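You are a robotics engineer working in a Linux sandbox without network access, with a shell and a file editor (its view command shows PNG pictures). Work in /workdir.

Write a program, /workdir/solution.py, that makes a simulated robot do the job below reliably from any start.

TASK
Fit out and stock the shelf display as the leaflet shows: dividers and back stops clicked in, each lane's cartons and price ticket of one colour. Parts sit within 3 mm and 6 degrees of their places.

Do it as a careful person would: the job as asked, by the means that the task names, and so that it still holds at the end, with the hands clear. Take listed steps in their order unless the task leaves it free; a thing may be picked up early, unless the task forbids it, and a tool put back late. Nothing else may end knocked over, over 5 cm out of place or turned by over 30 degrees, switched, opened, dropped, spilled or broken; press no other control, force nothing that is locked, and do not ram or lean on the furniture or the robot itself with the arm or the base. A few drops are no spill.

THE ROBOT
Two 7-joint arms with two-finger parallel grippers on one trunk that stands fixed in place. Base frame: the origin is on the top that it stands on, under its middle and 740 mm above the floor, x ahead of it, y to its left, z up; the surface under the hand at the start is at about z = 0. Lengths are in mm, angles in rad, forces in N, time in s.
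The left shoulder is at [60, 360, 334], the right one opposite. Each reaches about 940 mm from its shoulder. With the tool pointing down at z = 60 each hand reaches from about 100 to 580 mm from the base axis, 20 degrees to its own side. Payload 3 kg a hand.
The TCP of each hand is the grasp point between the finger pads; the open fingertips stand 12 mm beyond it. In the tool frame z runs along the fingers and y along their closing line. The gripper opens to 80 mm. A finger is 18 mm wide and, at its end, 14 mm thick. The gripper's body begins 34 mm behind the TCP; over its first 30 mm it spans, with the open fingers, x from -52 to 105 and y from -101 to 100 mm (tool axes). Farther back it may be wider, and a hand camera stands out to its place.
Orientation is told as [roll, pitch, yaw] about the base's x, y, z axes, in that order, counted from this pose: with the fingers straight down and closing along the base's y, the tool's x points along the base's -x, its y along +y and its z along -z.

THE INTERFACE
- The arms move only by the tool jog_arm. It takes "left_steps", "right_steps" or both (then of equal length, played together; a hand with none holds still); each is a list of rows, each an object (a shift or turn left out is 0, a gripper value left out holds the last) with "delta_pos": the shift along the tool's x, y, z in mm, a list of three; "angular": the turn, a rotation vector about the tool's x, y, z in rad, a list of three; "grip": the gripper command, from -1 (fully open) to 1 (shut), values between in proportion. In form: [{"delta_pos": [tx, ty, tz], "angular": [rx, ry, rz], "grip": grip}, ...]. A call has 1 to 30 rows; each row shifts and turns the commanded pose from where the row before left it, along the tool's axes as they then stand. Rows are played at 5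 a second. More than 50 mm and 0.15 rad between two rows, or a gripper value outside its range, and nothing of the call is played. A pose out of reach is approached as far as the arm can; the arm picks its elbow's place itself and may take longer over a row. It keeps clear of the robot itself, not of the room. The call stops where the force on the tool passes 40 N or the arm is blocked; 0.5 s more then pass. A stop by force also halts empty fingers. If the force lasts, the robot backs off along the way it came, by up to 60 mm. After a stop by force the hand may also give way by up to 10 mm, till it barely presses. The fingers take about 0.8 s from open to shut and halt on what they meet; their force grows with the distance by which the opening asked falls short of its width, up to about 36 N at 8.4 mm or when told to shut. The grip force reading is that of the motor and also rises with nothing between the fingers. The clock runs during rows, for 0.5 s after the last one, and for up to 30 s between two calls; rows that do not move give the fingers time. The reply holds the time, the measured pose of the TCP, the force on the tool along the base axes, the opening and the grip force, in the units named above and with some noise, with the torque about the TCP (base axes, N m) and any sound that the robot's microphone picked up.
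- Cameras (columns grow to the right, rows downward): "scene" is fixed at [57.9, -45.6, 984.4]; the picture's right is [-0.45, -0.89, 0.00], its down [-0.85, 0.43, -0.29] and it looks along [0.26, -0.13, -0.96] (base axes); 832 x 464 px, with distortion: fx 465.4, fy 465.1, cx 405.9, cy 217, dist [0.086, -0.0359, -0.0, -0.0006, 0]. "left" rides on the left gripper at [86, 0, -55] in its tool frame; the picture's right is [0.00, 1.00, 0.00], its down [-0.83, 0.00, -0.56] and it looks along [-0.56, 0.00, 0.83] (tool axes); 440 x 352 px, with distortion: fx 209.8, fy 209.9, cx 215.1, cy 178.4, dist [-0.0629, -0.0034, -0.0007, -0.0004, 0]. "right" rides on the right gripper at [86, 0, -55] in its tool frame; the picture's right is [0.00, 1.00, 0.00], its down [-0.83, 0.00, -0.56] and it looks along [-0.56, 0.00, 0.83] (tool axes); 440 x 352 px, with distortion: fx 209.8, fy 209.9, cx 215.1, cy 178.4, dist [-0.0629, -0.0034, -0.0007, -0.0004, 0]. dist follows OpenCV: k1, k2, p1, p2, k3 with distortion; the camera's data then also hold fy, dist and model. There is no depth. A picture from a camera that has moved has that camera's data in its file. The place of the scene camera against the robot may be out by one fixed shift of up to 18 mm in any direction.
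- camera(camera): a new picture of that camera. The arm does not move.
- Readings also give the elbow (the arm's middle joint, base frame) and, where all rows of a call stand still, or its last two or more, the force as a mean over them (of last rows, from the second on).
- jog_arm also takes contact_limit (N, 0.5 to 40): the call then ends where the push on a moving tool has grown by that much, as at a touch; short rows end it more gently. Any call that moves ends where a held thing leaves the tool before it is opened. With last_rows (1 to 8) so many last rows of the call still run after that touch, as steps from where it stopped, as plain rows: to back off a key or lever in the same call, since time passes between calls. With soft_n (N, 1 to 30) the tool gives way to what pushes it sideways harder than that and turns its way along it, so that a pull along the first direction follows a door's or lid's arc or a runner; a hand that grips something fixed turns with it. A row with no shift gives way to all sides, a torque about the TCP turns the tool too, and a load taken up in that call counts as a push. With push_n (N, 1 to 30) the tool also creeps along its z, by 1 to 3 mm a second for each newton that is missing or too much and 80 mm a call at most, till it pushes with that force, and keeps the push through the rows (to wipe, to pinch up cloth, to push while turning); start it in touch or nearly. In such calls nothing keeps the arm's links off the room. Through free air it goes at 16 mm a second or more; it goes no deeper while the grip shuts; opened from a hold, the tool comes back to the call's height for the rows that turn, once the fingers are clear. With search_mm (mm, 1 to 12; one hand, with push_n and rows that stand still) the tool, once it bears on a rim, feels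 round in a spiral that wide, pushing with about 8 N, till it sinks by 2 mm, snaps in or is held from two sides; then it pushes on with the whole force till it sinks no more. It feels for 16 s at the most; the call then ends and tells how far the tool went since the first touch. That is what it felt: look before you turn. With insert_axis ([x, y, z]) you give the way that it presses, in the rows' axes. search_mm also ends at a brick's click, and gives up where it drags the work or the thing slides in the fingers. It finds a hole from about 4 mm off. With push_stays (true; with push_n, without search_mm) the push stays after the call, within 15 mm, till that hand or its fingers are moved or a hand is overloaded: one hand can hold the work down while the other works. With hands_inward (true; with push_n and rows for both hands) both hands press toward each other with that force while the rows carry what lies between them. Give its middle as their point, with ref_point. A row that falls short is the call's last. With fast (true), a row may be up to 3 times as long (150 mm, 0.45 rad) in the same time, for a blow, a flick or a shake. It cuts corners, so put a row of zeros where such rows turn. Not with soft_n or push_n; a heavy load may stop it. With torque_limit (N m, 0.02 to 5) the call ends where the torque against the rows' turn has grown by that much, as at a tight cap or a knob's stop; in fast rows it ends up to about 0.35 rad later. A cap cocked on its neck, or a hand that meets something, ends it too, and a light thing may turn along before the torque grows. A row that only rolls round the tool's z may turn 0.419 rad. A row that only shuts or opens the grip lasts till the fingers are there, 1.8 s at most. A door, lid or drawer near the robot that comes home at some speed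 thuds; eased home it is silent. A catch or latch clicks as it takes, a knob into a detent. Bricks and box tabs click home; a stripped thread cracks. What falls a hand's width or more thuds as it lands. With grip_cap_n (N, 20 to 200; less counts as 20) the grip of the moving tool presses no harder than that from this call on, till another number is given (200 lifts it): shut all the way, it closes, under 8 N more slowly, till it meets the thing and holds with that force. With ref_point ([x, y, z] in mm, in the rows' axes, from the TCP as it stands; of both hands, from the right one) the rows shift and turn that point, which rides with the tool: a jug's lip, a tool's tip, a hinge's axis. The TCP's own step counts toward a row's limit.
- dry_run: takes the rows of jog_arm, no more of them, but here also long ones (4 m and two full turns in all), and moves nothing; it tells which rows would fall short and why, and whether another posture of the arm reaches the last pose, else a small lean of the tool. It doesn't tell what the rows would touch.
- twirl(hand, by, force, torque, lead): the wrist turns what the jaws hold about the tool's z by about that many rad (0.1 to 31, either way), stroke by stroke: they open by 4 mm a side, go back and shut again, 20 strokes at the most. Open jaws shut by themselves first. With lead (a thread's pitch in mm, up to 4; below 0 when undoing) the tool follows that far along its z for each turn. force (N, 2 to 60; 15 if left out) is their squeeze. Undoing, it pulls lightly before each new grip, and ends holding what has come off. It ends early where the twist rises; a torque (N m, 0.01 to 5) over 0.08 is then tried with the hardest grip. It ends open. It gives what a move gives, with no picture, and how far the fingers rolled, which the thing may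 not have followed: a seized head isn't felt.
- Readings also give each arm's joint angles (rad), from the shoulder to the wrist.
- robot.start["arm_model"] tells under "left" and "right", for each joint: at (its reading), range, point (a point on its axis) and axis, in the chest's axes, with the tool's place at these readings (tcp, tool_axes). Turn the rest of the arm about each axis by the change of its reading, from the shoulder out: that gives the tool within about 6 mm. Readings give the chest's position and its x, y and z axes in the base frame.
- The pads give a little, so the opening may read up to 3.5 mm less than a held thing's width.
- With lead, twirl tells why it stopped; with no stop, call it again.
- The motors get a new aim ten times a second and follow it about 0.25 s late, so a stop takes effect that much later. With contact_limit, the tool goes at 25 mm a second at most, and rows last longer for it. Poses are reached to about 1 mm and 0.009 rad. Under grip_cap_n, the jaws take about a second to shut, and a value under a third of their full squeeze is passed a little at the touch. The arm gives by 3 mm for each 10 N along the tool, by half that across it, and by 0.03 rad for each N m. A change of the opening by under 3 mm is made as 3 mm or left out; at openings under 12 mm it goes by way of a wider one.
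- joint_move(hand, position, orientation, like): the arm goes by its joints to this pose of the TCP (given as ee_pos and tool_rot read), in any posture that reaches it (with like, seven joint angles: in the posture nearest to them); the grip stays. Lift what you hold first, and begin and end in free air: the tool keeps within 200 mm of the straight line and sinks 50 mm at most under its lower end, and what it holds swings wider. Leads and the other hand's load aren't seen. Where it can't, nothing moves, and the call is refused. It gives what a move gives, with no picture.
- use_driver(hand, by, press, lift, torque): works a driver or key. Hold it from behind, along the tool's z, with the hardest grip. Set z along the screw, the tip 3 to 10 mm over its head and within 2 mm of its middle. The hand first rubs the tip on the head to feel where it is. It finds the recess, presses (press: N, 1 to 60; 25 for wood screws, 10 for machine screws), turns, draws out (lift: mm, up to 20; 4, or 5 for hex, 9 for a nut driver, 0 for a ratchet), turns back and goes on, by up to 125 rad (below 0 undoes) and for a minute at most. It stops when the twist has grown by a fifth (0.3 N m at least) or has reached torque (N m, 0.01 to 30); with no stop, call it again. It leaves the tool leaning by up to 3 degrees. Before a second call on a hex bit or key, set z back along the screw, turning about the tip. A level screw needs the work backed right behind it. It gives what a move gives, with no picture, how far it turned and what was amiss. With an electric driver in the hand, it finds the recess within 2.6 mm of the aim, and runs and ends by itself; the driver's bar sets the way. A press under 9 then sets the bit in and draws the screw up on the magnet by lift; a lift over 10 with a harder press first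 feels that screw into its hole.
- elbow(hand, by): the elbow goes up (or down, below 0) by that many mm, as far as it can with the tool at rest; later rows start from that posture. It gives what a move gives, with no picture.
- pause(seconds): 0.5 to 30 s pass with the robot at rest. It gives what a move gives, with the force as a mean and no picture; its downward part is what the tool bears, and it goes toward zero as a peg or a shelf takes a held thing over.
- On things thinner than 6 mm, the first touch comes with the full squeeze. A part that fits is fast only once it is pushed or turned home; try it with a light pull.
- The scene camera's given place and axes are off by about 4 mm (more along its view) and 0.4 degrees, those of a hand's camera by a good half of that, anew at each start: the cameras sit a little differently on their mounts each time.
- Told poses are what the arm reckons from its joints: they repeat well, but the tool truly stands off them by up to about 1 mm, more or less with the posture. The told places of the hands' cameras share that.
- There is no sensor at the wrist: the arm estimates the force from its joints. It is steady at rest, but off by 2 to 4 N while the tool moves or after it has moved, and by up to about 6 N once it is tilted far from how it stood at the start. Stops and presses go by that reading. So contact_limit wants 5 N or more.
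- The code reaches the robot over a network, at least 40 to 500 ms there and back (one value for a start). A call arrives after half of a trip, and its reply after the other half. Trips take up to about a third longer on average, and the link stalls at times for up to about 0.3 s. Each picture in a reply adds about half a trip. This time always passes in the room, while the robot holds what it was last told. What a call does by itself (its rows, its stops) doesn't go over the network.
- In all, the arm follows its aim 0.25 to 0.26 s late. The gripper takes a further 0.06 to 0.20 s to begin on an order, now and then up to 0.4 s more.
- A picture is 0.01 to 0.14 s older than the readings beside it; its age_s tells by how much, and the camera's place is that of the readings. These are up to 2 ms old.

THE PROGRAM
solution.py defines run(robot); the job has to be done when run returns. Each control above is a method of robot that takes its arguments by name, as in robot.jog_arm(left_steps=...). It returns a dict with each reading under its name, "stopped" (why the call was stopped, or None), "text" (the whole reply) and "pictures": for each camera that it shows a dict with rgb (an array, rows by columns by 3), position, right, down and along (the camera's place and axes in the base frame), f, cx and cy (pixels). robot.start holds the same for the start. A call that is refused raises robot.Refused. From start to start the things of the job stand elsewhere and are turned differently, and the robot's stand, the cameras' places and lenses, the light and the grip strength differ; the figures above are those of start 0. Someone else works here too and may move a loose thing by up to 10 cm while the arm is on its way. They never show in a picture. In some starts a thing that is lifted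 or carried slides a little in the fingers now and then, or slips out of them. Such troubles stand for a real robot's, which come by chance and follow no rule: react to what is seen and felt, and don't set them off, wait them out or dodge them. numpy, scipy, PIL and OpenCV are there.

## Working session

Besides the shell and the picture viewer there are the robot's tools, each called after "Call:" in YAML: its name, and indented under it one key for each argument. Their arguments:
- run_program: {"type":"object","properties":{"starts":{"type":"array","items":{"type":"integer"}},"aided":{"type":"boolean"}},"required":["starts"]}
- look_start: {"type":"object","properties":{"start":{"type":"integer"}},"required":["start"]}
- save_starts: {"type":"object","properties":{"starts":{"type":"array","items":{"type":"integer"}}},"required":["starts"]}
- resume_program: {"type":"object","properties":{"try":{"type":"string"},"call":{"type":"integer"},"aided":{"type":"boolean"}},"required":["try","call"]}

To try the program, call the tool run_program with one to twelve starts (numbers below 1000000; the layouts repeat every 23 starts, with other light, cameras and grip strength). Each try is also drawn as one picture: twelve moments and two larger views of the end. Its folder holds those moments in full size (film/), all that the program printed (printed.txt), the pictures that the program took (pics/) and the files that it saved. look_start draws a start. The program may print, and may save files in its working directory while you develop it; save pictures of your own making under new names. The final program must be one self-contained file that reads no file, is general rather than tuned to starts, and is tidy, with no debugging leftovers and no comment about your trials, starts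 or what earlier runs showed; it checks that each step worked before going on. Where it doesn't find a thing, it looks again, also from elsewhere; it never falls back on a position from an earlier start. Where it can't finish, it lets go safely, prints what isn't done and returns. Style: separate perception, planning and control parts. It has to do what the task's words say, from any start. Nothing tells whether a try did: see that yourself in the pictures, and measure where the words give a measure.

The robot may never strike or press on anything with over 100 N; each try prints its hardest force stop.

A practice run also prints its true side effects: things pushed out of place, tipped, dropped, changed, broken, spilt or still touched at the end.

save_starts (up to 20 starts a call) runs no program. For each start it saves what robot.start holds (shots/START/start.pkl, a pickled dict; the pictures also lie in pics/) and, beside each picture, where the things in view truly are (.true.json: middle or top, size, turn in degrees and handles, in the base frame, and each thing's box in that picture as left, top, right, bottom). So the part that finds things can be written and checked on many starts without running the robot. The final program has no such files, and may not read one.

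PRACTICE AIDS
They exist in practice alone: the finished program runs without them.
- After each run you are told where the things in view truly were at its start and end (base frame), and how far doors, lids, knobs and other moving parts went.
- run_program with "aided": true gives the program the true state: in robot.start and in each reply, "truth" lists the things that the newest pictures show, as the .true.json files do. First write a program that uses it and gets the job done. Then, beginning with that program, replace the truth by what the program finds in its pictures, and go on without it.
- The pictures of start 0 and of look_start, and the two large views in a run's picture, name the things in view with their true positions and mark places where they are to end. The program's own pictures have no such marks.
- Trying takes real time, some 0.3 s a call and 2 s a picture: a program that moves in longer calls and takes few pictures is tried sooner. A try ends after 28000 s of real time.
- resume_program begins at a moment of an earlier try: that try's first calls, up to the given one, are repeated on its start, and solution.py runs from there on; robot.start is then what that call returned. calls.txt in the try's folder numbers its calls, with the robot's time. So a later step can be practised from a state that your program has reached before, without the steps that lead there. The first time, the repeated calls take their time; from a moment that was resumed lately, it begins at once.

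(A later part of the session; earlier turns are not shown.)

```bash
cd /workdir; cat dev/heldset.py; sed -n 1,200p dev/trace.py
```

```text
# collects (kind,colour,initial held pose,[views],truth) from traced runs -> /tmp/held.pkl
exec(open('/workdir/dev/load.py').read())
import re
TN={'divider':'divider','back stop':'stop','fence':'fence','carton':'carton','ticket':'ticket','header':'header'}
def heldcases(run):
    R=Run(run); L={n:r for n,k,a,r in log(run)}; cur=None; out=[]
    for l in R.trace:
        m=re.match(r'\s*(\d+)\s+\S+\s+(.*)',l)
        if not m: continue
        c,t=int(m[1]),m[2]
        if t.startswith('CARRY'):
            q=re.match(r'CARRY (.*?) \[\s*(\S+)\s+(\S+)',t); W=R.place(c); cur=None
            if 'HANDOVER' in t: continue
            ps=[p for p in W.parts if p.name==q[1]]
            if ps: cur=dict(p=min(ps,key=lambda p:np.linalg.norm(p.pose[:2,3]-(float(q[2]),float(q[3])))),W=W,pre=[],held=[],run=run); out.append(cur)
        elif cur is None: continue
        elif re.match(r'locate[35] ',t) and 'shut' not in cur: cur['pre'].append(c)
        elif t.startswith('shut') and 'shut' not in cur: cur['shut']=L[c]
        elif t.startswith('held'): cur['held'].append(c)
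    res=[]
    for k in out:
        if 'shut' not in k or not k['held']: continue
        p=k['p']; V=[R.view(c) for c in k['pre']]; h=V[0].hand
        f=Watch(k['W']).locate(p,V,4.0); T=toolof(k['shut'],h); held=inverse(T)@f.pose
        g=min(GRASPS[p.kind],key=lambda g:apart(g.tool,inverse(held))[0]+50*apart(g.tool,inverse(held))[1])
        res.append((run,p.kind.name,p.colour,squared(held,g),g.width,k['held'][:2]))
    return res
if __name__=='__main__':
    pickle.dump(sum((heldcases((int(sys.argv[1]),int(s))) for s in sys.argv[2:]),[]),open('/tmp/held.pkl','wb'))


# ---- development tracing (not part of the final program) ----
import pickle as _pk
def _P(T): return np.array([*T[:3,3],np.degrees(yaw_of(T)),np.degrees(np.arccos(min(T[2,2],1)))]).round(1)
def _D(T): return np.array([*T[:3,3],*np.degrees(rotvec_of(T[:3,:3]))]).round(1)
_LOG=open('trace.txt','w'); _J=[None]; _STATES={}
def note(*a):
    r=_J[0].rig.robot if _J[0] else None
    print(f"{r.n:4d} {r.last['t']:6.1f}" if r else '',*a,file=_LOG,flush=True)
_KINDS={k.name:k for k in (DIVIDER,STOP,FENCE,CARTON,TICKET,HEADER)}
_TN={'divider':'divider','back stop':'stop','fence':'fence','carton':'carton','ticket':'ticket','header':'header'}
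def _truth(part,where,reach=150):
    T=[t for t in (_J[0].rig.robot.truth or []) if _TN.get(part.kind.name,'base') in t['name']]
    m=apply(where,part.kind.middle)
    if not T: return ''
    t=min(T,key=lambda t:np.linalg.norm(np.array(t['centre'])-m)); d=np.array(t['centre'])-m
    if np.linalg.norm(d)>reach: return ''
    dy=(t['yaw']-np.degrees(yaw_of(where))+90)%180-90
    return f"| true {d.round(1)} dyaw {dy:.0f} tilt {t.get('tilt')}/{np.degrees(np.arccos(min(where[2,2],1))):.0f}"
def _wrap(cls,name,after=None,before=None):
    f=getattr(cls,name)
    def g(self,*a,**k):
        m=before(self,*a,**k) if before else None
        r=f(self,*a,**k)
        if after: after(self,m,r,*a,**k)
        return r
    setattr(cls,name,g)
def _acc(a): return f"{a.hand} c{a.cost:.1f} w{a.grasp.width:.0f} o{a.opening:.1f} tip{apply(a.grasp.tool,(0,0,12)).round(0)} lean{np.degrees(np.arccos(min(1,-a.tools[-1][2,2]))):.0f} n{len(a.tools)} h{a.height:.0f} q{a.joints[0].round(1)}"
def _state():
    j=_J[0]; d=dict(j.place.__dict__)
    for key in('parts','lost'): d[key]=[(p.kind.name,p.colour,p.pose,SEATS.index(p.seat) if p.seat else None) for p in d[key]]
    for key in('boards','homes'): d[key]={b.name:T for b,T in d[key].items()}
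    _STATES[j.rig.robot.n]=dict(place=d,mount=j.rig.mount); _pk.dump(_STATES,open('states.pkl','wb'))
def _carry(self,c,*a):
    _state(); TAG[0]=c.source.part.name
    note(f"CARRY {c.source.part.name} {_P(c.source.where)} -> {_P(c.target.where)} {'seat' if c.target.seat else 'rest'} {'HANDOVER' if c.handover else ''} cost {c.cost:.1f}\n      take {_acc(c.take)}\n      leave {_acc(c.leave)}")
_wrap(Handler,'carry',before=_carry); _wrap(Handler,'drag',before=_carry); _wrap(Handler,'rake',before=_carry)
_wrap(Job,'__init__',after=lambda s,m,r,*a:_J.__setitem__(0,s))
_wrap(Job,'look_again',before=lambda s,p:(_state(),note('LOOK AGAIN',p.round(),[q.name for q in s.place.lost])))
_wrap(Job,"search",before=lambda s,p:(_state(),note("SEARCH",[q.name for q in s.place.lost])))
_wrap(Watch,"update",before=lambda s,v,p:(_state(),note("  UPDATE",len(v),p.round())))
_wrap(Job,'survey',after=lambda s,m,r:note('SURVEYED',s.place.lanes,len(s.place.parts),_P(s.place.base)))
_wrap(Watch,'locate',before=lambda s,p,*a,**k:p.pose,after=lambda s,m,r,p,v,doubt,*a,**k:(doubt!=4.0 or r.is_gone()) and p in s.place.parts and not _QUIET[0] and note(f"  locate{doubt:.0f}{'F' if k.get('free') else ''} {p.name} {_P(m)[:2]} {_D(inverse(m)@r.pose)} m{r.match:.2f} n{r.seen} t{r.tint:.1f} v{len(v)}",_truth(p,r.pose)))
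_QUIET=[0]
def _rev(s,m,r,p,v,*a):
    _QUIET[0]=0
    if p in s.place.parts and (len(v)==1 or r.match<.5 or differ(p.kind,p.pose,r.pose,1.5,.04)): note(f"  review {p.name}{'*'*bool(p.seat)} {_P(p.pose)[:2]} {_D(inverse(p.pose)@r.pose)} m{r.match:.2f} n{r.seen} t{r.tint:.1f} v{len(v)}",_truth(p,r.pose))
_wrap(Watch,'review',before=lambda *a:_QUIET.__setitem__(0,1),after=_rev)
_wrap(Watch,'_find_board',after=lambda s,m,r,b,*a:note('  FIND',b.name,None if r is None else _P(r),_LAST[0]))
_wrap(Watch,'locate_board',before=lambda s,b,*a:s.place.boards[b],after=lambda s,m,r,b,*a:note('  '+b.name,None if r is None else _D(inverse(m)@r),_LAST[0]))
_wrap(Watch,'locate_held',after=lambda s,m,r,p,h,v,*a:note('  held',_D(r@inverse(h)),_LAST[1:],_truth(p,v.tool@r)))
_wrap(Watch,'locate_offered',after=lambda s,m,r,p,w,*a:note('  offered',_D(inverse(w)@r),_LAST[0],_truth(p,r)))
_wrap(Watch,'update',before=lambda s,*a:{p:(p.pose,p.seat,p in s.place.lost) for p in s.place.parts+s.place.lost},after=lambda s,m,r,*a:[note('  CHANGED',p.name,_P(p.pose),'lost' if p in s.place.lost else 'unseated' if o[1] and not p.seat else '',_truth(p,p.pose)) for p,o in m.items() if (p in s.place.lost)!=o[2] or p.seat is not o[1] or differ(p.kind,p.pose,o[0],3,.1)])
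_wrap(Watch,'surprises',after=lambda s,m,r,*a:r and note('  SURPRISE',np.round(r).tolist()))
_wrap(Handler,'leave',before=lambda s,st,a:s.arms.hold.tries and note('  RELEAVE',_P(st.where),_acc(a)))
_wrap(Setback,'__init__',after=lambda s,m,r,*a:(note('SETBACK',a[0]),_SB.append(a[0])))
_fit=fit; _LAST=['','']
def fit(*a,**k):
    r=_fit(*a,**k); _LAST[:]=[f'm{r.match:.2f} n{r.seen}',*_LAST[1:][-3:],round(float(r.match),2)]; return r
_GOAL=[None]
_wrap(Handler,'_insert',before=lambda s,t,st:_GOAL.__setitem__(0,(t[-1],st)),after=lambda s,m,r,*a:_GOAL.__setitem__(0,None))
def _jog(s,m,r,h,*a,**k):
    st=(s.reply['stopped'] or '').replace('stopped in ','').replace('the force on the tool changed by as much as was asked; the commanded pose now lies on the row\'s line, as far along as the tool got','touch')
    extra=[x for x in s.reply['text'].split('chest axes')[-1].split('\n')[1:] if x.startswith('heard')]
    if _GOAL[0]:
        g,station=_GOAL[0]; e=station.where[:3,:3].T@(s.tool(h)[:3,3]-g[:3,3])
        if e[2]<station.rim+3 or st: note('   ins',e.round(1),s.force(h),{x:y for x,y in k.items() if x in('push_n','search_mm')} or '',st,extra or '')
    elif st or extra: note('   jog',s.tool(h)[:3,3],s.force(h),st,extra or '')
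_wrap(Rig,'jog',after=_jog)
_wrap(Rig,'set_fingers',after=lambda s,m,r,h,o,**k:(o==0 or s.reply['stopped']) and note('  shut',s.opening(h),s.reply[h+'_gripper_force'],s.force(h),s.reply['stopped'] or ''))
_print=print
def print(*a,**k):
    if 'file' in k: return _print(*a,**k)
    if str(a[0]).startswith('Not done'): _LEFT.append(a[0])
    if not isinstance(a[0],Setback): note('PRINT',*a)
_LEFT=[]; _SB=[]
class _Cap(Exception): pass
def _att(s,*a):
    if len(_SB)>_CAP[0]: raise _Cap()
_CAP=[30]
_wrap(Job,'attempt',before=_att)
def restore(job,state):
    d=dict(state['place'])
    for key in('parts','lost'): d[key]=[Part(_KINDS[k],c,T,None if s is None else SEATS[s]) for k,c,T,s in d[key]]
    for key in('boards','homes'): d[key]={b:d[key][b.name] for b in (BASE,RACK,TRAY)}
    job.place.__dict__.update(d); job.rig.mount=state['mount']
```

```bash
cd /workdir; time python3 dev/heldset.py 38 23 24 25 26 29 32 34 36 40 45; cp /tmp/held.pkl dev/held38.pkl; cat > /tmp/a.py <<'E'
exec(open('dev/load.py').read())
H=pickle.load(open('/tmp/held.pkl','rb')); print(len(H))
run,k,col,held,w,calls=[h for h in H if h[0]==(38,24) and 850 in h[5]][0]
R=Run(run); v=R.view(850); W=R.place(850); p=Part(KINDS[k],col,None)
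fits=[]; _f=fit
def fit(*a,**kw):
    r=_f(*a,**kw); fits.append(r); return r
Watch(W).locate_held(p,held,v,0.18)
ims=[]
for f in [Fit(v.tool@held,0,0)]+fits:
    print(D(inverse(v.tool@held)@f.pose),f.match,f.seen)
    ims.append(cropat(v,apply(f.pose,p.kind.middle),r=70,sc=4,trs=[Traces(v,p.edges.at(f.pose),p.kind.boxes.at(f.pose),3)],text=round(f.match,2)))
save(ims[:3],3)
E
python3 /tmp/a.py
```

```text
211
[0. 0. 0. 0. 0. 0.] 0 0
[-0.18 -1.62 -0.68 -0.25  0.01  0.02] 0.44116255091970735 83
[ 0.31 -1.25 -5.06 -1.55 -0.1   0.04] 0.6631642100500382 83
[ 0.39 -1.02 -5.49 -1.55 -0.13  0.02] 0.6622456852648272 83
[ -0.01  -3.1  -14.31  -3.52   0.04  -0.11] 0.4177116947382321 83
real	1m15.354s
user	1m14.577s
sys	0m0.646s
```

View /tmp/v.png

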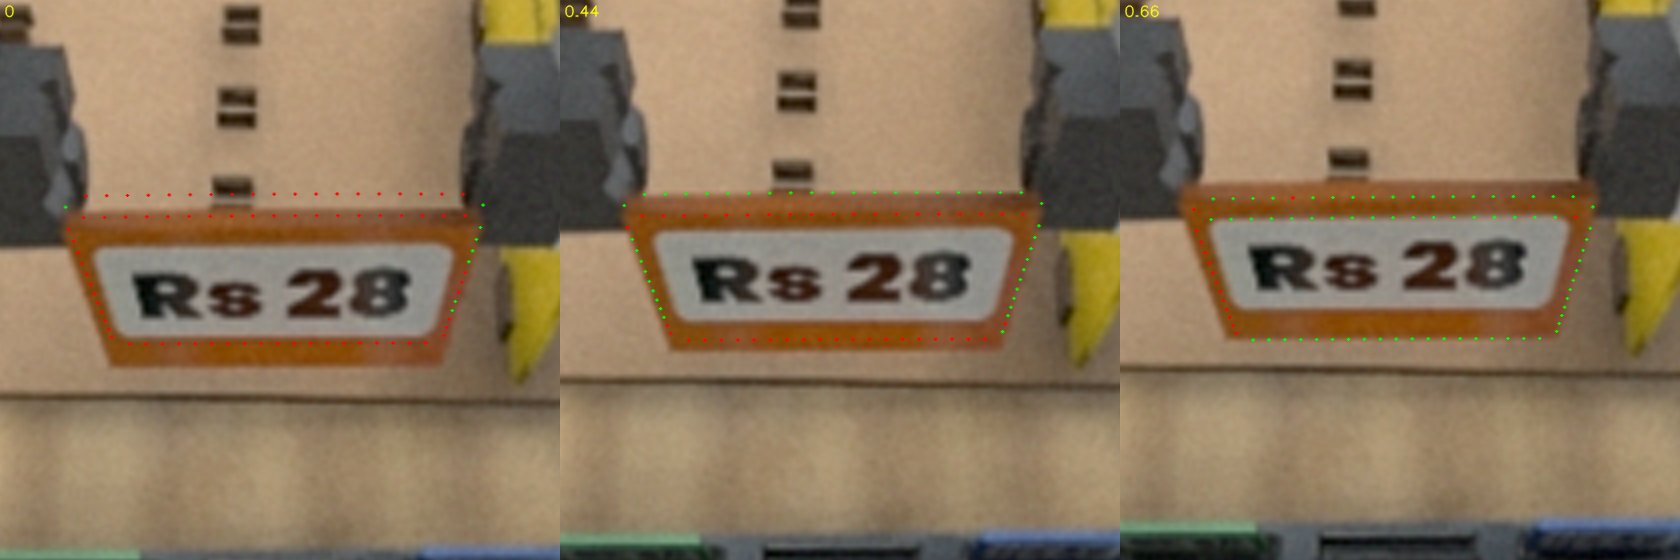

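```bash
cd /workdir; ls runs | tr '\n' ' '; sed -n '/^def agreement/,/^def [a-z]*[^t](/p' src/e_finding.py | head -40; df -h /workdir | tail -1
```

```text
002_start1 004_start0 005_start0 006_start22 007_start20 008_start16 009_start6 010_start0 010_start12 010_start4 010_start7 011_start12 012_start12 013_start1 013_start12 013_start2 013_start4 013_start7 013_start9 014_start2 014_start9 015_start1 015_start10 015_start12 015_start15 015_start17 015_start20 015_start3 015_start5 015_start8 016_start0 017_start0 018_start0 019_start0 020_start11 020_start13 020_start14 020_start16 020_start18 020_start19 020_start21 020_start22 020_start6 021_start0 021_start1 021_start2 021_start5 022_start0 022_start1 022_start2 022_start3 022_start4 022_start5 022_start6 022_start7 022_start8 022_start9 023_start22 023_start9 024_start22 025_start11 025_start12 025_start15 025_start17 025_start18 025_start19 025_start20 025_start22 025_start6 025_start7 025_start8 025_start9 026_start18 027_start18 028_start0 028_start1 028_start10 028_start13 028_start14 028_start16 028_start2 028_start3 028_start4 028_start5 029_start4 030_start4 031_start10 031_start12 031_start14 031_start15 031_start16 031_start19 031_start2 031_start20 031_start21 031_start5 031_start7 031_start8 032_start12 032_start14 032_start15 032_start16 032_start19 032_start20 032_start21 032_start5 032_start7 032_start8 033_start19 034_start12 035_start21 036_start7 037_start15 038_start23 038_start24 038_start25 038_start26 038_start29 038_start32 038_start34 038_start36 038_start40 038_start45 def agreement(views, kind, colour, where, others):
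    """How well the pictures' colours bear out a part at a pose: from -1 to 1."""
    points, areas = apply(where, kind.skin[0]), kind.skin[1] @ where[:3, :3].T
    total = weight = 0.0
    for view in views:
        rays = view.eye - points
        sizes = (areas * rays).sum(1) / np.linalg.norm(rays, axis=1) ** 3
        seen = sizes > 0
        seen[seen] = view.shows(points[seen], others + kind.boxes.at(where))
        if seen.any():
            votes = sampled(view.votes(colour), view.pixels(points[seen]))
            total, weight = total + votes @ sizes[seen], weight + np.maximum(np.abs(votes), 0.4) @ sizes[seen]
    return total / max(weight, 1e-3)


def print_lead(views, kind, colour, where, others):
    """By how much the print on a part bears out its pose rather than the same pose upside down."""
    (width, depth, height), (low, high, patch) = kind.size, kind.heading
    levels = np.arange(1.5, height - 1)
    face = grid_of(np.arange(2.5 - width / 2, width / 2 - 2), [0.0], levels)
    total, weight = 0.0, 50.0
    for view, side in itertools.product(views, (-1, 1)):
        points = apply(where, face + side * depth / 2 * Y)
        ray = view.eye - points.mean(0)
        facing = side * where[:3, 1] @ unit(ray)
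        if facing > 0.25:
            seen = view.shows(points, others).reshape(-1, len(levels))
            purity = np.log(sampled(view.smooth, view.pixels(points)) + 12) @ CUE[colour][:3]
            ink = cv2.morphologyEx(purity.reshape(seen.shape), cv2.MORPH_BLACKHAT, np.ones((patch, patch)))
            sharpness = min(facing * view.focal[0] / np.linalg.norm(ray), 1.0) ** 2
            counted = sharpness * (seen & seen[:, ::-1] & (low <= levels) & (levels <= high))
            total, weight = total + (counted * (ink - ink[:, ::-1])).sum(), weight + counted.sum()
    return total / weight


def find_loose(views, kind, colour, rests, floor_at, others):
    """Scores and poses of the parts of one kind and colour that the pictures show, the surest first."""
    rough = [entry for view in views for entry in rough_poses(view, kind, colour, rests, floor_at)]
    rated = []
    for _, guess in distinct(rough, kind, 9, 0.3)[:24]:
/dev/vda        252G  5.5G   76G   7% /
```

```bash
cd /workdir; cat > dev/heldset2.py <<'E'
# compact store of held views with truth -> dev/heldK.pkl
exec(open('/workdir/dev/heldset.py').read().split("if __name__")[0])
k=int(sys.argv[1]); out=[]
runs=[(int(d[-1].split('_')[0]),int(d[-1].split('start')[1])) for d in (x.split('/') for x in sorted(glob.glob('/workdir/runs/*')))]
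runs=[r for r in runs if r[0] in (25,28,31,32,38)][k::2]
for run in runs:
    try: C=heldcases(run); R=Run(run)
    except Exception as e: print(run,repr(e)[:80]); continue
    for _,kind,col,held,w,calls in C:
        x=R.by[calls[0]]; v=R.view(calls[0]); m=apply(v.tool@held,KINDS[kind].middle)
        T=[t for t in (x['truth'] or []) if TN[kind] in t['name'] and np.linalg.norm(np.array(t['centre'])-m)<35]
        if T: out.append(dict(run=run,kind=kind,col=col,held=held,w=w,calls=calls,truth=T[0]))
pickle.dump(out,open(f'/workdir/dev/held{k}.pkl','wb')); print(len(out))
E
time (python3 dev/heldset2.py 0 & python3 dev/heldset2.py 1; wait)
```

```text
(31, 10) FileNotFoundError(2, 'No such file or directory')
(31, 14) FileNotFoundError(2, 'No such file or directory')
(31, 16) FileNotFoundError(2, 'No such file or directory')
(31, 21) FileNotFoundError(2, 'No such file or directory')
(31, 7) FileNotFoundError(2, 'No such file or directory')
369
(31, 12) FileNotFoundError(2, 'No such file or directory')
(31, 15) FileNotFoundError(2, 'No such file or directory')
(31, 19) FileNotFoundError(2, 'No such file or directory')
(31, 20) FileNotFoundError(2, 'No such file or directory')
(31, 5) FileNotFoundError(2, 'No such file or directory')
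(31, 8) FileNotFoundError(2, 'No such file or directory')
359
real	2m55.559s
user	5m33.297s
sys	0m3.511s
```

```bash
cd /workdir; cat > dev/heldev.py <<'E'
exec(open('/workdir/dev/load.py').read())
k=int(sys.argv[1]); H=pickle.load(open(f'/workdir/dev/held{k}.pkl','rb')); R=None; out=[]
def spill(view,part,where,others):
    e=part.edges.at(where); e.crease=e.crease&False
    t=Traces(view,e,others+part.kind.boxes.at(where),3)
    if not len(t): return 0.
    s=view.share(part.colour)
    return float(np.mean(sampled(s,t.pixel+2.5*t.across)))
for h in H:
    if R is None or R.id!=h['run']: R=Run(h['run']); R.id=h['run']
    c=h['calls'][0]; view=R.view(c); W=R.place(c); part=Part(KINDS[h['kind']],h['col'],None); held=h['held']
    (x, y, z), tcp, where = view.tool[:3, :3].T, view.tool[:3, 3], view.tool @ held
    others=Boxes()
    def fitted(guess, direction, shift, turn, side=0.9):
        moves = np.array([[*direction, 0, 0, 0], [0, 0, 0, *y], [*np.cross(y, direction), 0, 0, 0], [*y, 0, 0, 0],[0, 0, 0, *x], [0, 0, 0, *z]])
        return fit(part.edges, part.kind.boxes, guess, [view], (shift, turn, side, 0.8, 0.012, 0.012), moves, others, tcp)
    across=unit(np.cross(y, apply(where, part.kind.middle) - view.eye)); down = unit(y * y[2] - Z)
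    F={'none':Fit(where,0,0),'still':fitted(where,across,1.5,.02),'turn':fitted(where,across,2.0,.1),'turn2':fitted(where,across,3.0,.2,1.5)}
    for by in (0,3,10,17): F[f's{by}']=fitted(shifted(where,by*down),down,4.,.15)
    for by in (3,10,17): F[f'w{by}']=fitted(shifted(where,by*down),down,4.,.15,2.5)
    row={}
    for n,f in F.items():
        e=np.array(h['truth']['centre'])-apply(f.pose,part.kind.middle)
        row[n]=dict(m=f.match,n=f.seen,e=e,tilt=np.degrees(np.arccos(min(f.pose[2,2],1))),sp=spill(view,part,f.pose,others),pad=part.kind.boxes.at(f.pose).distance(apply(view.tool, PAD_POINTS)).min() < 0)
    out.append((h,row))
pickle.dump(out,open(f'/tmp/he{k}.pkl','wb'))
E
time (python3 dev/heldev.py 0 & python3 dev/heldev.py 1; wait)
cat > /tmp/b.py <<'E'
import pickle,numpy as np,collections
D=sum((pickle.load(open(f'/tmp/he{k}.pkl','rb')) for k in (0,1)),[])
def pick(row,cands,lead,sp=0,white=False):
    sc=lambda r:r['m']-(0 if white else sp*r['sp'])
    s=row['still']
    if s['n']<30: return 'none'
    c=[n for n in cands if sc(row[n])>sc(s)+(lead[n] if isinstance(lead,dict) else lead) and row[n]['n']>=max(30,s['n']*s['m']/max(row[n]['m'],1e-3)) and row[n]['pad']]
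    return max(c,key=lambda n:sc(row[n])-(lead[n] if isinstance(lead,dict) else 0),default='still')
def ev(name,*a,show=False,**k):
    E=collections.defaultdict(list)
    for h,row in D:
        n=pick(row,*a,white=h['col']=='white',**k); r=row[n]; e=np.linalg.norm(r['e'][:2]); t=abs(r['tilt']-h['truth']['tilt'])
        E[h['kind']].append((e,abs(r['e'][2]),t))
        if show and (e>2.2 or abs(r['e'][2])>3.5 or t>3.5): print('  ',h['run'],h['calls'][0],h['kind'],h['w'],n,h['truth']['tilt'],' '.join(f"{q}:{row[q]['m']:.2f}/{row[q]['sp']:.1f}/{np.linalg.norm(row[q]['e'][:2]):.1f},{row[q]['e'][2]:.0f}/{row[q]['tilt']:.0f}" for q in ['still']+a[0]))
    print(name,{k[:4]:(len(v),*[int(x) for x in (np.array(v)>(2.2,3.5,3.5)).sum(0)],round(float(np.mean(np.array(v)[:,0])),2)) for k,v in E.items()})
if __name__=='__main__':
    S=['s3','s10','s17']; Wd=['w3','w10','w17']
    ev('now',S,.18)
    ev('now+sp',S,.18,sp=.5)
    ev('+turn',S+['turn'],.18)
    ev('+turn+sp',S+['turn'],.18,sp=.5)
    ev('wide',Wd,.18); ev('wide+turn',Wd+['turn'],.18); ev('wide+turn+sp',Wd+['turn'],.18,sp=.5)
    ev('+turn.08',S+['turn'],dict(s3=.18,s10=.18,s17=.18,turn=.08))
    ev('+turn2.08',S+['turn2'],dict(s3=.18,s10=.18,s17=.18,turn2=.08))
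    ev('+turn.08sp',S+['turn'],dict(s3=.18,s10=.18,s17=.18,turn=.08),sp=.5,show=True)
E
python3 /tmp/b.py
```

```text
now {'divi': (96, 0, 0, 0, 0.87), 'fenc': (143, 15, 1, 8, 1.58), 'cart': (304, 5, 1, 3, 1.06), 'tick': (143, 4, 2, 5, 0.78), 'head': (41, 0, 0, 0, 0.79), 'back': (1, 0, 0, 0, 0.37)}
now+sp {'divi': (96, 0, 0, 0, 0.87), 'fenc': (143, 15, 1, 8, 1.58), 'cart': (304, 5, 1, 3, 1.06), 'tick': (143, 4, 1, 6, 0.77), 'head': (41, 0, 0, 0, 0.79), 'back': (1, 0, 0, 0, 0.37)}
+turn {'divi': (96, 0, 0, 0, 0.87), 'fenc': (143, 15, 1, 8, 1.57), 'cart': (304, 5, 1, 3, 1.06), 'tick': (143, 3, 1, 5, 0.77), 'head': (41, 0, 0, 0, 0.79), 'back': (1, 0, 0, 0, 0.37)}
+turn+sp {'divi': (96, 0, 0, 0, 0.87), 'fenc': (143, 15, 1, 8, 1.57), 'cart': (304, 5, 1, 3, 1.06), 'tick': (143, 3, 1, 5, 0.77), 'head': (41, 0, 0, 0, 0.79), 'back': (1, 0, 0, 0, 0.37)}
wide {'divi': (96, 0, 0, 0, 0.87), 'fenc': (143, 15, 1, 8, 1.58), 'cart': (304, 5, 1, 2, 1.06), 'tick': (143, 5, 2, 5, 0.8), 'head': (41, 0, 0, 0, 0.79), 'back': (1, 0, 0, 0, 0.37)}
wide+turn {'divi': (96, 0, 0, 0, 0.87), 'fenc': (143, 15, 1, 8, 1.58), 'cart': (304, 5, 1, 2, 1.06), 'tick': (143, 5, 2, 5, 0.8), 'head': (41, 0, 0, 0, 0.79), 'back': (1, 0, 0, 0, 0.37)}
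wide+turn+sp {'divi': (96, 0, 0, 0, 0.87), 'fenc': (143, 15, 1, 8, 1.58), 'cart': (304, 5, 1, 2, 1.06), 'tick': (143, 4, 1, 4, 0.77), 'head': (41, 0, 0, 0, 0.79), 'back': (1, 0, 0, 0, 0.37)}
+turn.08 {'divi': (96, 0, 0, 0, 0.87), 'fenc': (143, 16, 1, 8, 1.58), 'cart': (304, 7, 1, 5, 1.07), 'tick': (143, 3, 1, 5, 0.77), 'head': (41, 0, 0, 0, 0.79), 'back': (1, 0, 0, 0, 0.37)}
+turn2.08 {'divi': (96, 0, 0, 0, 0.87), 'fenc': (143, 16, 1, 9, 1.6), 'cart': (304, 7, 1, 5, 1.09), 'tick': (143, 2, 1, 5, 0.75), 'head': (41, 0, 0, 0, 0.79), 'back': (1, 0, 0, 0, 0.37)}
   (25, 11) 799 ticket 48 turn 9 still:0.65/0.1/0.3,0/0 s3:0.91/0.0/1.1,-0/3 s10:0.36/0.1/0.4,9/1 s17:0.36/0.1/1.9,21/3 turn:0.91/0.0/0.9,-0/3
   (25, 6) 476 carton 50 still 0 still:0.07/0.4/3.6,0/0 s3:0.07/0.4/0.8,1/5 s10:0.07/0.6/2.1,10/1 s17:0.06/0.7/2.3,17/1 turn:0.07/0.4/2.8,-0/2
   (28, 14) 360 fence 44 turn 1 still:0.32/0.1/1.8,-2/1 s3:0.66/0.1/0.5,-1/1 s10:0.29/0.1/1.9,8/2 s17:0.26/0.2/1.1,12/2 turn:0.57/0.1/2.3,-1/1
   (28, 4) 405 fence 44 still 103 still:0.11/0.7/0.3,4/90 s3:0.11/0.7/1.4,6/94 s10:0.21/0.5/2.2,17/84 s17:0.20/0.5/0.3,20/89 turn:0.12/0.7/0.3,4/91
   (28, 4) 564 fence 3 still 180 still:0.52/0.4/1.0,-0/0 s3:0.59/0.4/2.0,-1/4 s10:0.39/0.4/2.7,9/5 s17:0.37/0.2/1.2,17/0 turn:0.60/0.4/2.3,-1/3
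   (28, 4) 994 fence 44 still 180 still:0.62/0.0/1.0,1/0 s3:0.60/0.0/1.1,1/1 s10:0.32/0.2/1.9,5/4 s17:0.12/0.0/6.0,17/9 turn:0.61/0.0/1.1,1/1
   (28, 4) 1035 fence 44 still 180 still:0.82/0.0/0.1,-0/0 s3:0.82/0.0/0.1,-0/1 s10:0.22/0.0/3.2,12/6 s17:0.27/0.0/0.9,15/2 turn:0.82/0.0/0.1,-0/1
   (28, 4) 1103 fence 44 still 180 still:0.57/0.0/1.3,1/0 s3:0.53/0.0/1.3,2/2 s10:0.19/0.1/2.9,9/5 s17:0.11/0.0/6.1,17/9 turn:0.55/0.1/1.3,1/2
   (28, 4) 1180 fence 44 still 180 still:0.81/0.0/0.5,-0/0 s3:0.81/0.0/0.4,-0/1 s10:0.22/0.0/3.3,13/7 s17:0.26/0.0/0.5,17/1 turn:0.81/0.0/0.5,-0/1
   (28, 4) 1254 carton 50 turn 1 still:0.11/0.2/2.0,0/0 s3:0.25/0.2/3.8,0/9 s10:0.23/0.3/4.9,8/9 s17:0.24/0.4/6.0,15/9 turn:0.20/0.2/2.5,-1/6
   (32, 15) 780 ticket 48 still 31 still:0.56/0.2/2.3,2/34 s3:0.58/0.5/3.5,3/34 s10:0.24/0.4/8.9,10/33 s17:0.24/0.4/12.4,14/33 turn:0.61/0.4/2.8,3/34
   (32, 19) 699 carton 34 still 0 still:0.39/0.2/9.9,1/0 s3:0.43/0.3/9.5,2/0 s10:0.31/0.4/6.8,3/5 s17:0.00/0.7/9.8,17/0 turn:0.41/0.2/10.6,1/2
   (32, 21) 911 ticket 48 still 1 still:0.62/0.2/0.2,4/0 s3:0.61/0.2/1.1,7/3 s10:0.60/0.3/0.9,13/0 s17:0.75/0.1/2.5,18/4 turn:0.62/0.2/0.1,3/1
   (38, 29) 577 carton 50 still 5 still:0.39/0.0/0.3,-6/1 s3:0.67/0.0/0.3,2/4 s10:0.64/0.0/0.4,2/3 s17:0.40/0.3/1.0,12/3 turn:0.40/0.0/0.3,-5/2
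   (25, 19) 574 carton 34 still 0 still:0.08/0.3/12.9,-0/0 s3:0.08/0.4/12.7,2/0 s10:0.09/0.5/12.5,9/0 s17:0.05/0.6/13.4,17/1 turn:0.08/0.3/12.8,-0/0
   (25, 7) 893 ticket 48 still 13 still:0.41/0.0/4.8,-0/0 s3:0.41/0.3/5.1,2/1 s10:0.18/0.0/5.4,12/1 s17:0.21/0.1/6.5,20/3 turn:0.41/0.0/4.7,-0/0
   (28, 1) 940 carton 50 still 1 still:0.73/0.0/2.3,-0/1 s3:0.73/0.0/2.2,-0/1 s10:0.58/0.1/3.8,7/2 s17:0.53/0.2/2.5,18/0 turn:0.73/0.0/2.6,-0/0
   (28, 13) 1394 fence 44 still 94 still:0.24/0.8/9.6,-1/86 s3:0.28/0.8/9.8,-1/86 s10:0.15/1.0/10.2,8/86 s17:0.16/1.0/11.2,13/86 turn:0.30/0.8/9.7,-1/86
   (28, 13) 1433 fence 44 still 90 still:0.42/0.7/9.2,-0/90 s3:0.39/0.7/9.4,0/90 s10:0.21/0.6/9.4,14/90 s17:0.24/0.6/9.8,19/90 turn:0.42/0.7/9.2,-0/90
   (28, 13) 1462 fence 44 still 90 still:0.34/0.8/8.7,-0/90 s3:0.35/0.8/8.8,0/90 s10:0.16/0.9/8.8,11/90 s17:0.17/1.0/9.1,14/90 turn:0.34/0.8/8.7,-0/90
   (28, 13) 1488 fence 44 still 90 still:0.45/0.7/8.8,0/90 s3:0.45/0.7/8.9,0/90 s10:0.23/0.6/9.3,15/90 s17:0.24/0.5/8.8,19/90 turn:0.40/0.7/8.8,1/90
   (28, 13) 1516 fence 44 still 90 still:0.33/0.8/9.7,-0/90 s3:0.33/0.8/9.8,0/90 s10:0.18/0.9/9.6,11/90 s17:0.17/1.0/9.9,14/90 turn:0.33/0.8/9.7,-0/90
   (28, 13) 1541 fence 44 still 90 still:0.45/0.7/9.0,0/90 s3:0.45/0.7/9.0,0/90 s10:0.26/0.5/9.3,15/90 s17:0.25/0.6/9.4,19/90 turn:0.45/0.7/9.0,0/90
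   (28, 13) 1570 fence 44 still 90 still:0.35/0.8/9.6,0/90 s3:0.35/0.8/9.6,1/90 s10:0.18/0.9/9.7,10/90 s17:0.19/1.0/10.1,14/90 turn:0.34/0.8/9.6,0/90
   (28, 16) 1127 fence 44 still 90 still:0.37/0.5/8.9,1/90 s3:0.37/0.5/8.9,1/90 s10:0.19/0.4/9.6,6/90 s17:0.06/0.3/9.0,19/90 turn:0.37/0.5/8.9,1/90
   (28, 16) 1168 fence 44 still 90 still:0.44/0.4/9.8,-1/90 s3:0.45/0.4/9.8,-1/90 s10:0.28/0.8/9.8,8/90 s17:0.19/0.9/10.7,13/90 turn:0.45/0.4/9.8,-1/90
   (28, 16) 1199 fence 44 still 90 still:0.42/0.3/9.5,-1/90 s3:0.43/0.3/9.4,-1/90 s10:0.28/0.3/10.7,4/90 s17:0.11/0.3/10.0,21/90 turn:0.42/0.3/9.5,-1/90
   (28, 16) 1225 fence 44 still 90 still:0.35/0.3/7.7,-0/90 s3:0.35/0.3/7.7,-0/90 s10:0.20/0.6/7.7,8/90 s17:0.16/0.6/8.6,13/90 turn:0.35/0.3/7.7,-0/90
   (28, 16) 1256 fence 44 still 90 still:0.37/0.3/8.6,0/90 s3:0.37/0.3/8.6,0/90 s10:0.20/0.3/10.0,6/90 s17:0.07/0.3/8.6,21/90 turn:0.37/0.3/8.6,0/90
   (28, 16) 1282 fence 44 still 90 still:0.39/0.4/10.1,0/90 s3:0.40/0.4/10.2,2/90 s10:0.27/0.8/10.2,9/90 s17:0.19/0.9/10.7,14/90 turn:0.39/0.4/10.1,0/90
   (28, 16) 1313 fence 44 still 90 still:0.41/0.3/9.4,0/90 s3:0.42/0.3/9.3,0/90 s10:0.28/0.3/10.4,5/90 s17:0.16/0.3/10.9,20/90 turn:0.40/0.3/9.4,0/90
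   (28, 16) 1685 ticket 48 s3 14 still:0.44/0.2/0.5,0/0 s3:0.86/0.0/2.0,0/8 s10:0.21/0.0/1.3,10/4 s17:0.35/0.0/4.3,22/9 turn:0.61/0.0/1.2,0/6
   (28, 16) 1758 ticket 48 still 15 still:0.35/0.0/4.1,1/0 s3:0.35/0.0/2.4,2/4 s10:0.39/0.1/4.6,16/1 s17:0.40/0.1/4.2,17/1 turn:0.35/0.0/4.2,1/0
   (28, 16) 2546 ticket 48 s10 1 still:0.05/0.3/2.4,-3/2 s3:0.03/0.4/3.8,0/1 s10:0.35/0.3/1.1,3/12 s17:0.36/0.3/2.1,11/12 turn:0.08/0.3/2.0,-3/1
   (32, 5) 990 carton 34 still 180 still:0.77/0.0/0.3,-1/0 s3:0.80/0.0/1.8,0/3 s10:0.76/0.2/3.9,2/6 s17:0.24/1.0/7.5,15/8 turn:0.77/0.0/0.3,-1/0
   (32, 5) 1021 carton 50 still 180 still:0.74/0.0/1.1,-0/0 s3:0.74/0.0/1.2,-0/0 s10:0.40/0.4/2.5,7/3 s17:0.41/0.3/2.1,15/2 turn:0.74/0.0/1.1,-0/0
   (38, 24) 499 carton 50 still 0 still:0.65/0.0/2.4,-1/0 s3:0.64/0.0/2.3,-1/0 s10:0.51/0.2/3.7,6/3 s17:0.39/0.3/6.3,14/7 turn:0.65/0.0/2.4,-1/0
   (38, 26) 889 fence 44 still 6 still:0.48/0.0/2.3,-1/0 s3:0.54/0.0/1.3,0/1 s10:0.43/0.0/2.4,3/5 s17:0.24/0.0/1.8,13/3 turn:0.51/0.0/1.5,-1/2
+turn.08sp {'divi': (96, 0, 0, 0, 0.87), 'fenc': (143, 16, 1, 8, 1.58), 'cart': (304, 6, 1, 4, 1.07), 'tick': (143, 3, 1, 5, 0.77), 'head': (41, 0, 0, 0, 0.79), 'back': (1, 0, 0, 0, 0.37)}
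real	2m1.103s
user	3m53.522s
sys	0m1.587s
```

```bash
cd /workdir; cat > /tmp/c.py <<'E'
exec(open('/tmp/b.py').read().split("if __name__")[0])
D=[d for d in D if d[0]['truth']['tilt']<60 and np.linalg.norm(d[1]['none']['e'][:2])<8.5 and d[0]['kind'] in('ticket','fence','carton')]
S=['s3','s10','s17']
ev('now',S,.18); ev('t2',S+['turn2'],.18); ev('t+t2',S+['turn2','turn'],.18); ev('s0',S+['s0'],.18); ev('t2 .14',S+['turn2'],dict(s3=.18,s10=.18,s17=.18,turn2=.12)); ev('t2sp',S+['turn2'],.18,sp=.5,show=True)
E
python3 /tmp/c.py
```

```text
now {'fenc': (121, 1, 0, 1, 0.75), 'cart': (297, 3, 1, 1, 1.0), 'tick': (142, 4, 2, 5, 0.78)}
t2 {'fenc': (121, 1, 0, 1, 0.75), 'cart': (297, 3, 1, 1, 1.0), 'tick': (142, 3, 1, 5, 0.77)}
t+t2 {'fenc': (121, 1, 0, 1, 0.75), 'cart': (297, 3, 1, 1, 1.0), 'tick': (142, 3, 1, 5, 0.77)}
s0 {'fenc': (121, 1, 0, 1, 0.75), 'cart': (297, 3, 0, 0, 1.0), 'tick': (142, 4, 1, 5, 0.77)}
t2 .14 {'fenc': (121, 2, 0, 2, 0.79), 'cart': (297, 4, 1, 2, 1.02), 'tick': (142, 2, 1, 5, 0.75)}
   (25, 11) 799 ticket 48 turn2 9 still:0.65/0.1/0.3,0/0 s3:0.91/0.0/1.1,-0/3 s10:0.36/0.1/0.4,9/1 s17:0.36/0.1/1.9,21/3 turn2:0.92/0.0/1.0,-0/4
   (25, 6) 476 carton 50 still 0 still:0.07/0.4/3.6,0/0 s3:0.07/0.4/0.8,1/5 s10:0.07/0.6/2.1,10/1 s17:0.06/0.7/2.3,17/1 turn2:0.10/0.4/3.7,0/1
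   (32, 15) 780 ticket 48 still 31 still:0.56/0.2/2.3,2/34 s3:0.58/0.5/3.5,3/34 s10:0.24/0.4/8.9,10/33 s17:0.24/0.4/12.4,14/33 turn2:0.63/0.4/2.7,3/33
   (32, 21) 911 ticket 48 still 1 still:0.62/0.2/0.2,4/0 s3:0.61/0.2/1.1,7/3 s10:0.60/0.3/0.9,13/0 s17:0.75/0.1/2.5,18/4 turn2:0.65/0.3/0.5,3/4
   (38, 29) 577 carton 50 still 5 still:0.39/0.0/0.3,-6/1 s3:0.67/0.0/0.3,2/4 s10:0.64/0.0/0.4,2/3 s17:0.40/0.3/1.0,12/3 turn2:0.41/0.0/0.3,-6/2
   (25, 7) 893 ticket 48 still 13 still:0.41/0.0/4.8,-0/0 s3:0.41/0.3/5.1,2/1 s10:0.18/0.0/5.4,12/1 s17:0.21/0.1/6.5,20/3 turn2:0.54/0.0/1.2,-2/9
   (28, 1) 940 carton 50 still 1 still:0.73/0.0/2.3,-0/1 s3:0.73/0.0/2.2,-0/1 s10:0.58/0.1/3.8,7/2 s17:0.53/0.2/2.5,18/0 turn2:0.74/0.0/2.4,0/1
   (28, 16) 1685 ticket 48 turn2 14 still:0.44/0.2/0.5,0/0 s3:0.86/0.0/2.0,0/8 s10:0.21/0.0/1.3,10/4 s17:0.35/0.0/4.3,22/9 turn2:0.86/0.0/2.0,0/10
   (28, 16) 1758 ticket 48 still 15 still:0.35/0.0/4.1,1/0 s3:0.35/0.0/2.4,2/4 s10:0.39/0.1/4.6,16/1 s17:0.40/0.1/4.2,17/1 turn2:0.34/0.0/2.9,1/4
   (28, 16) 2546 ticket 48 turn2 1 still:0.05/0.3/2.4,-3/2 s3:0.03/0.4/3.8,0/1 s10:0.35/0.3/1.1,3/12 s17:0.36/0.3/2.1,11/12 turn2:0.44/0.0/1.3,-2/5
   (38, 24) 499 carton 50 still 0 still:0.65/0.0/2.4,-1/0 s3:0.64/0.0/2.3,-1/0 s10:0.51/0.2/3.7,6/3 s17:0.39/0.3/6.3,14/7 turn2:0.67/0.0/2.5,-1/0
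   (38, 26) 889 fence 44 still 6 still:0.48/0.0/2.3,-1/0 s3:0.54/0.0/1.3,0/1 s10:0.43/0.0/2.4,3/5 s17:0.24/0.0/1.8,13/3 turn2:0.55/0.0/1.0,-1/4
t2sp {'fenc': (121, 1, 0, 1, 0.75), 'cart': (297, 3, 1, 1, 1.0), 'tick': (142, 3, 1, 5, 0.77)}
```

```bash
cd /workdir; dev/tx.sh 38 23 826 960 "review [a-z ]*\*\|rack\|tray\|base \[\|header" | cut -c1-200 | head -40; cat > /tmp/a.py <<'E'
exec(open('dev/load.py').read()); exec(open('dev/why.py').read())
R=Run((38,23)); W=R.place(926); p=[p for p in W.parts if p.name=='blue ticket'][0]; print(D(inverse(W.base)@p.pose), P(W.base))
ims=[cropat(R.view(c),p.middle(),r=50,sc=3.5,text=c) for c in R.calls(844,854)+R.calls(926,936)]
save(ims,4)
why(W,p,grasps=GRASPS[TICKET]+rough_grasps(p))
E
python3 /tmp/a.py
```

```text
 828 1749.7 locate5 blue ticket [215.4 -400.4] [-0.5 -0.9 0 0 0 -0.] m0.69 n72 t1.0 v1 | true [0.5 -2.1 0.] dyaw -0 tilt 0/0
 828 1749.7 locate5 blue ticket [215.4 -400.4] [-0.5 -0.9 0 0 0 -0.] m0.69 n72 t1.0 v1 | true [0.5 -2.1 0.] dyaw -0 tilt 0/0
 830 1756.2 locate3 blue ticket [214.5 -399.9] [0.9 -0.3 0 0 0 -0.4] m0.63 n72 t0.6 v1 | true [0.8 -1.2 0.] dyaw -0 tilt 0/0
 830 1756.2 locate3 blue ticket [214.5 -399.9] [0.3 -0.3 0 0 0 -0.6] m0.63 n144 t0.7 v2 | true [0.8 -1.8 0.] dyaw 0 tilt 0/0
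 835 1762.9 shut 47.5 19.9 [0.6 2.8 0.7] 
 842 1774.4 held [0 0.3 0.1 0.1 -0.2 -0.1] [0.77, 0.77, 0.62, 0.38] | true [1.5 -0.3 0.8] dyaw 0 tilt 0/0
 843 1777.7 jog [314.1 -70.8 174.1] [-0.3 0.9 1.6] row 5 (right hand): the held thing left the tool; the commanded pose is now the measured one ['heard: thud']
 843 1777.7 SETBACK the right hand was stopped on its way down
 843 1777.7 SETBACK the blue ticket slipped out of the fingers
 845 1780.2 LOOK AGAIN [314 -77 176.] ['blue ticket']
 853 1793.3 UPDATE 3 [314 -77 176.]
 853 1793.3 CHANGED blue ticket [313.8 -74.8 13.8 -176.4 75.8] | true [1.5 -0.7 3.5] dyaw 0 tilt 58/76
 853 1793.3 CARRY green ticket [214.2 -325.6 8 -89.3 0.] -> [182.4 -87.2 7 3.8 0.] seat cost 4.8
 take left c1.4 w48 o62.0 tip[0 0 22.] lean14 n2 h140 q[0.5 1.1 1.2 1.4 -0.7 1.3 -1.4]
 leave left c1.9 w48 o62.0 tip[0 0 22.] lean14 n2 h140 q[0.8 -0.1 0.6 2.7 0.3 0.4 -0.5]
 861 1830.0 locate5 green ticket [214.2 -325.6] [1.1 -0.1 0 0 0 -0.2] m0.79 n73 t1.0 v1 | true [0.9 -0.3 0.] dyaw -0 tilt 0/0
 861 1830.0 locate5 green ticket [214.2 -325.6] [1.1 -0.1 0 0 0 -0.2] m0.79 n73 t1.0 v1 | true [0.9 -0.3 0.] dyaw -0 tilt 0/0
 863 1837.9 locate3 green ticket [214.1 -326.7] [0.5 -0.1 0 0 0 0.] m0.75 n72 t1.0 v1 | true [1 0.1 0.] dyaw -1 tilt 0/0
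 863 1837.9 locate3 green ticket [214.1 -326.7] [0.3 -0.1 0 0 0 0.1] m0.75 n144 t1.0 v2 | true [0.9 -0.1 0.] dyaw -1 tilt 0/0
 867 1843.3 shut 47.3 18.7 [-3.8 0.8 2.6] 
 875 1856.3 held [0.4 0.2 0 0.1 0.2 -0.1] [0.67, 0.68, 0.22, 0.35] | true [-0.2 0.7 0.5] dyaw 0 tilt 0/0
 878 1865.4 held [0.2 0.1 -0.1 -0.1 0.2 -0.] [0.68, 0.68, 0.28, 0.3] | true [-0.2 -0.3 -0.5] dyaw 0 tilt 0/0
 881 1869.2 ins [0.5 -0.1 8.5] [-4.2 0 2.] 
 882 1870.9 ins [0.2 -0.7 5.] [-2.5 0.8 2.] row 5 (left hand): touch 
 883 1888.4 ins [-0.3 1.5 -2.3] [-1 -0.1 7.1] {'push_n': 8, 'search_mm': 3} 
 884 1889.3 ins [-0.7 1 -2.3] [-1.6 1.6 7.5] 
 890 1898.7 CARRY orange ticket [215.6 -475.6 8 -88.8 0.] -> [250.3 -83.7 7 3.8 0.] seat cost 5.0
 take right c1.4 w48 o62.0 tip[0 0 16.] lean40 n2 h140 q[-0.5 -0.4 0.1 2.9 -0.2 1.3 -0.3]
 leave right c2.0 w48 o50.4 tip[0 0 16.] lean40 n2 h140 q[0.9 -0 0.2 2.5 -0.3 1.3 -0.3]
 896 1910.1 locate5 orange ticket [215.6 -475.6] [-0.4 -0.3 0 0 0 -1.2] m0.69 n72 t0.9 v1 | true [0.7 -1.8 0.] dyaw -0 tilt 0/0
 896 1910.1 locate5 orange ticket [215.6 -475.6] [-0.4 -0.3 0 0 0 -1.2] m0.69 n72 t0.9 v1 | true [0.7 -1.8 0.] dyaw -0 tilt 0/0
 898 1916.8 locate3 orange ticket [215.3 -475.2] [0.6 -0.1 0 0 0 0.1] m0.59 n72 t0.3 v1 | true [0.8 -1.2 0.] dyaw -0 tilt 0/0
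 898 1916.8 locate3 orange ticket [215.3 -475.2] [0.6 -0.1 0 0 0 0.1] m0.63 n144 t0.4 v2 | true [0.7 -1.2 0.] dyaw -0 tilt 0/0
 902 1922.6 shut 47.3 19.0 [1 2.1 0.6] 
 910 1935.4 held [0.2 0 0.3 -0 -0.1 0.] [0.56, 0.55, 0.37, 0.56] | true [0.9 0.5 0.7] dyaw 0 tilt 0/1
 910 1935.4 SETBACK the orange ticket needs another way down
 910 1935.4 RELEAVE [247.5 -83.7 7 3.7 0.] right c2.0 w48 o50.4 tip[0 1 16.] lean41 n2 h140 q[0.9 -0 0.2 2.5 -0.3 1.4 -0.3]
 913 1939.1 held [-0 0 -0 -0 -0 0.] [0.58, 0.59, 0.38, 0.55] | true [1.1 -0.4 0.9] dyaw 0 tilt 0/0
 915 1946.9 held [-0.1 0.1 -0.1 -0 0.2 -0.] [0.63, 0.66, 0.62, 0.58] | true [1.4 -0.3 0.8] dyaw 0 tilt 0/0
 919 1952.3 ins [-0.4 0.3 8.8] [0.8 0.9 1.7] 
[-65.9  -91.79  13.84 -75.74   2.25   1.56] [ 254.1 -171.6    0.  -176.3    0. ]
[ 313.9  -75.7   13.8 -176.4   75.8] {'l:arm-': 48, 'r:arm-': 48, 'l:hand-': 236, 'r:hand-': 236}
  -4 l w48.0 tip[0. 1. 2.] z[0.   0.9  0.43] x[ 0.  -0.8] palm room/things/foot [ 20.   9. 118.] fing -2.7 arm 82 (L6 box62 82) q[1.  0.5 0.  2.3 2.4 0.4 0.3] False
  -4 r w48.0 tip[0. 1. 2.] z[0.   0.9  0.43] x[ 0.  -0.8] palm room/things/foot [ 20.   9. 118.] fing -2.7 arm 82 (L6 box62 82) q[ 1.6  0.6 -0.5  2.4 -0.2  0.9 -0.4] False
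  -5 l w48.0 tip[0. 2. 8.] z[0.   0.76 0.65] x[-0.  -0.6] palm room/things/foot [  1.   0. 118.] fing -4.0 arm 55 (L6 box21 55) q[0.9 0.5 0.  2.4 2.5 0.8 0.1] False
  -5 r w48.0 tip[0. 2. 8.] z[0.   0.76 0.65] x[-0.  -0.6] palm room/things/foot [  1.   0. 118.] fing -4.0 arm 55 (L6 box21 55) q[ 1.5  0.7 -0.5  2.2 -0.2  1.2 -0.4] False
  -5 l w48.0 tip[0. 2. 8.] z[0.   0.9  0.43] x[ 0.  -0.8] palm room/things/foot [ 21.  10. 119.] fing -4.0 arm 80 (L6 box62 80) q[1.  0.5 0.  2.3 2.4 0.4 0.3] False
  -5 r w48.0 tip[0. 2. 8.] z[0.   0.9  0.43] x[ 0.  -0.8] palm room/things/foot [ 21.  10. 119.] fing -4.0 arm 80 (L6 box62 80) q[ 1.6  0.6 -0.6  2.4 -0.1  0.9 -0.5] False
```

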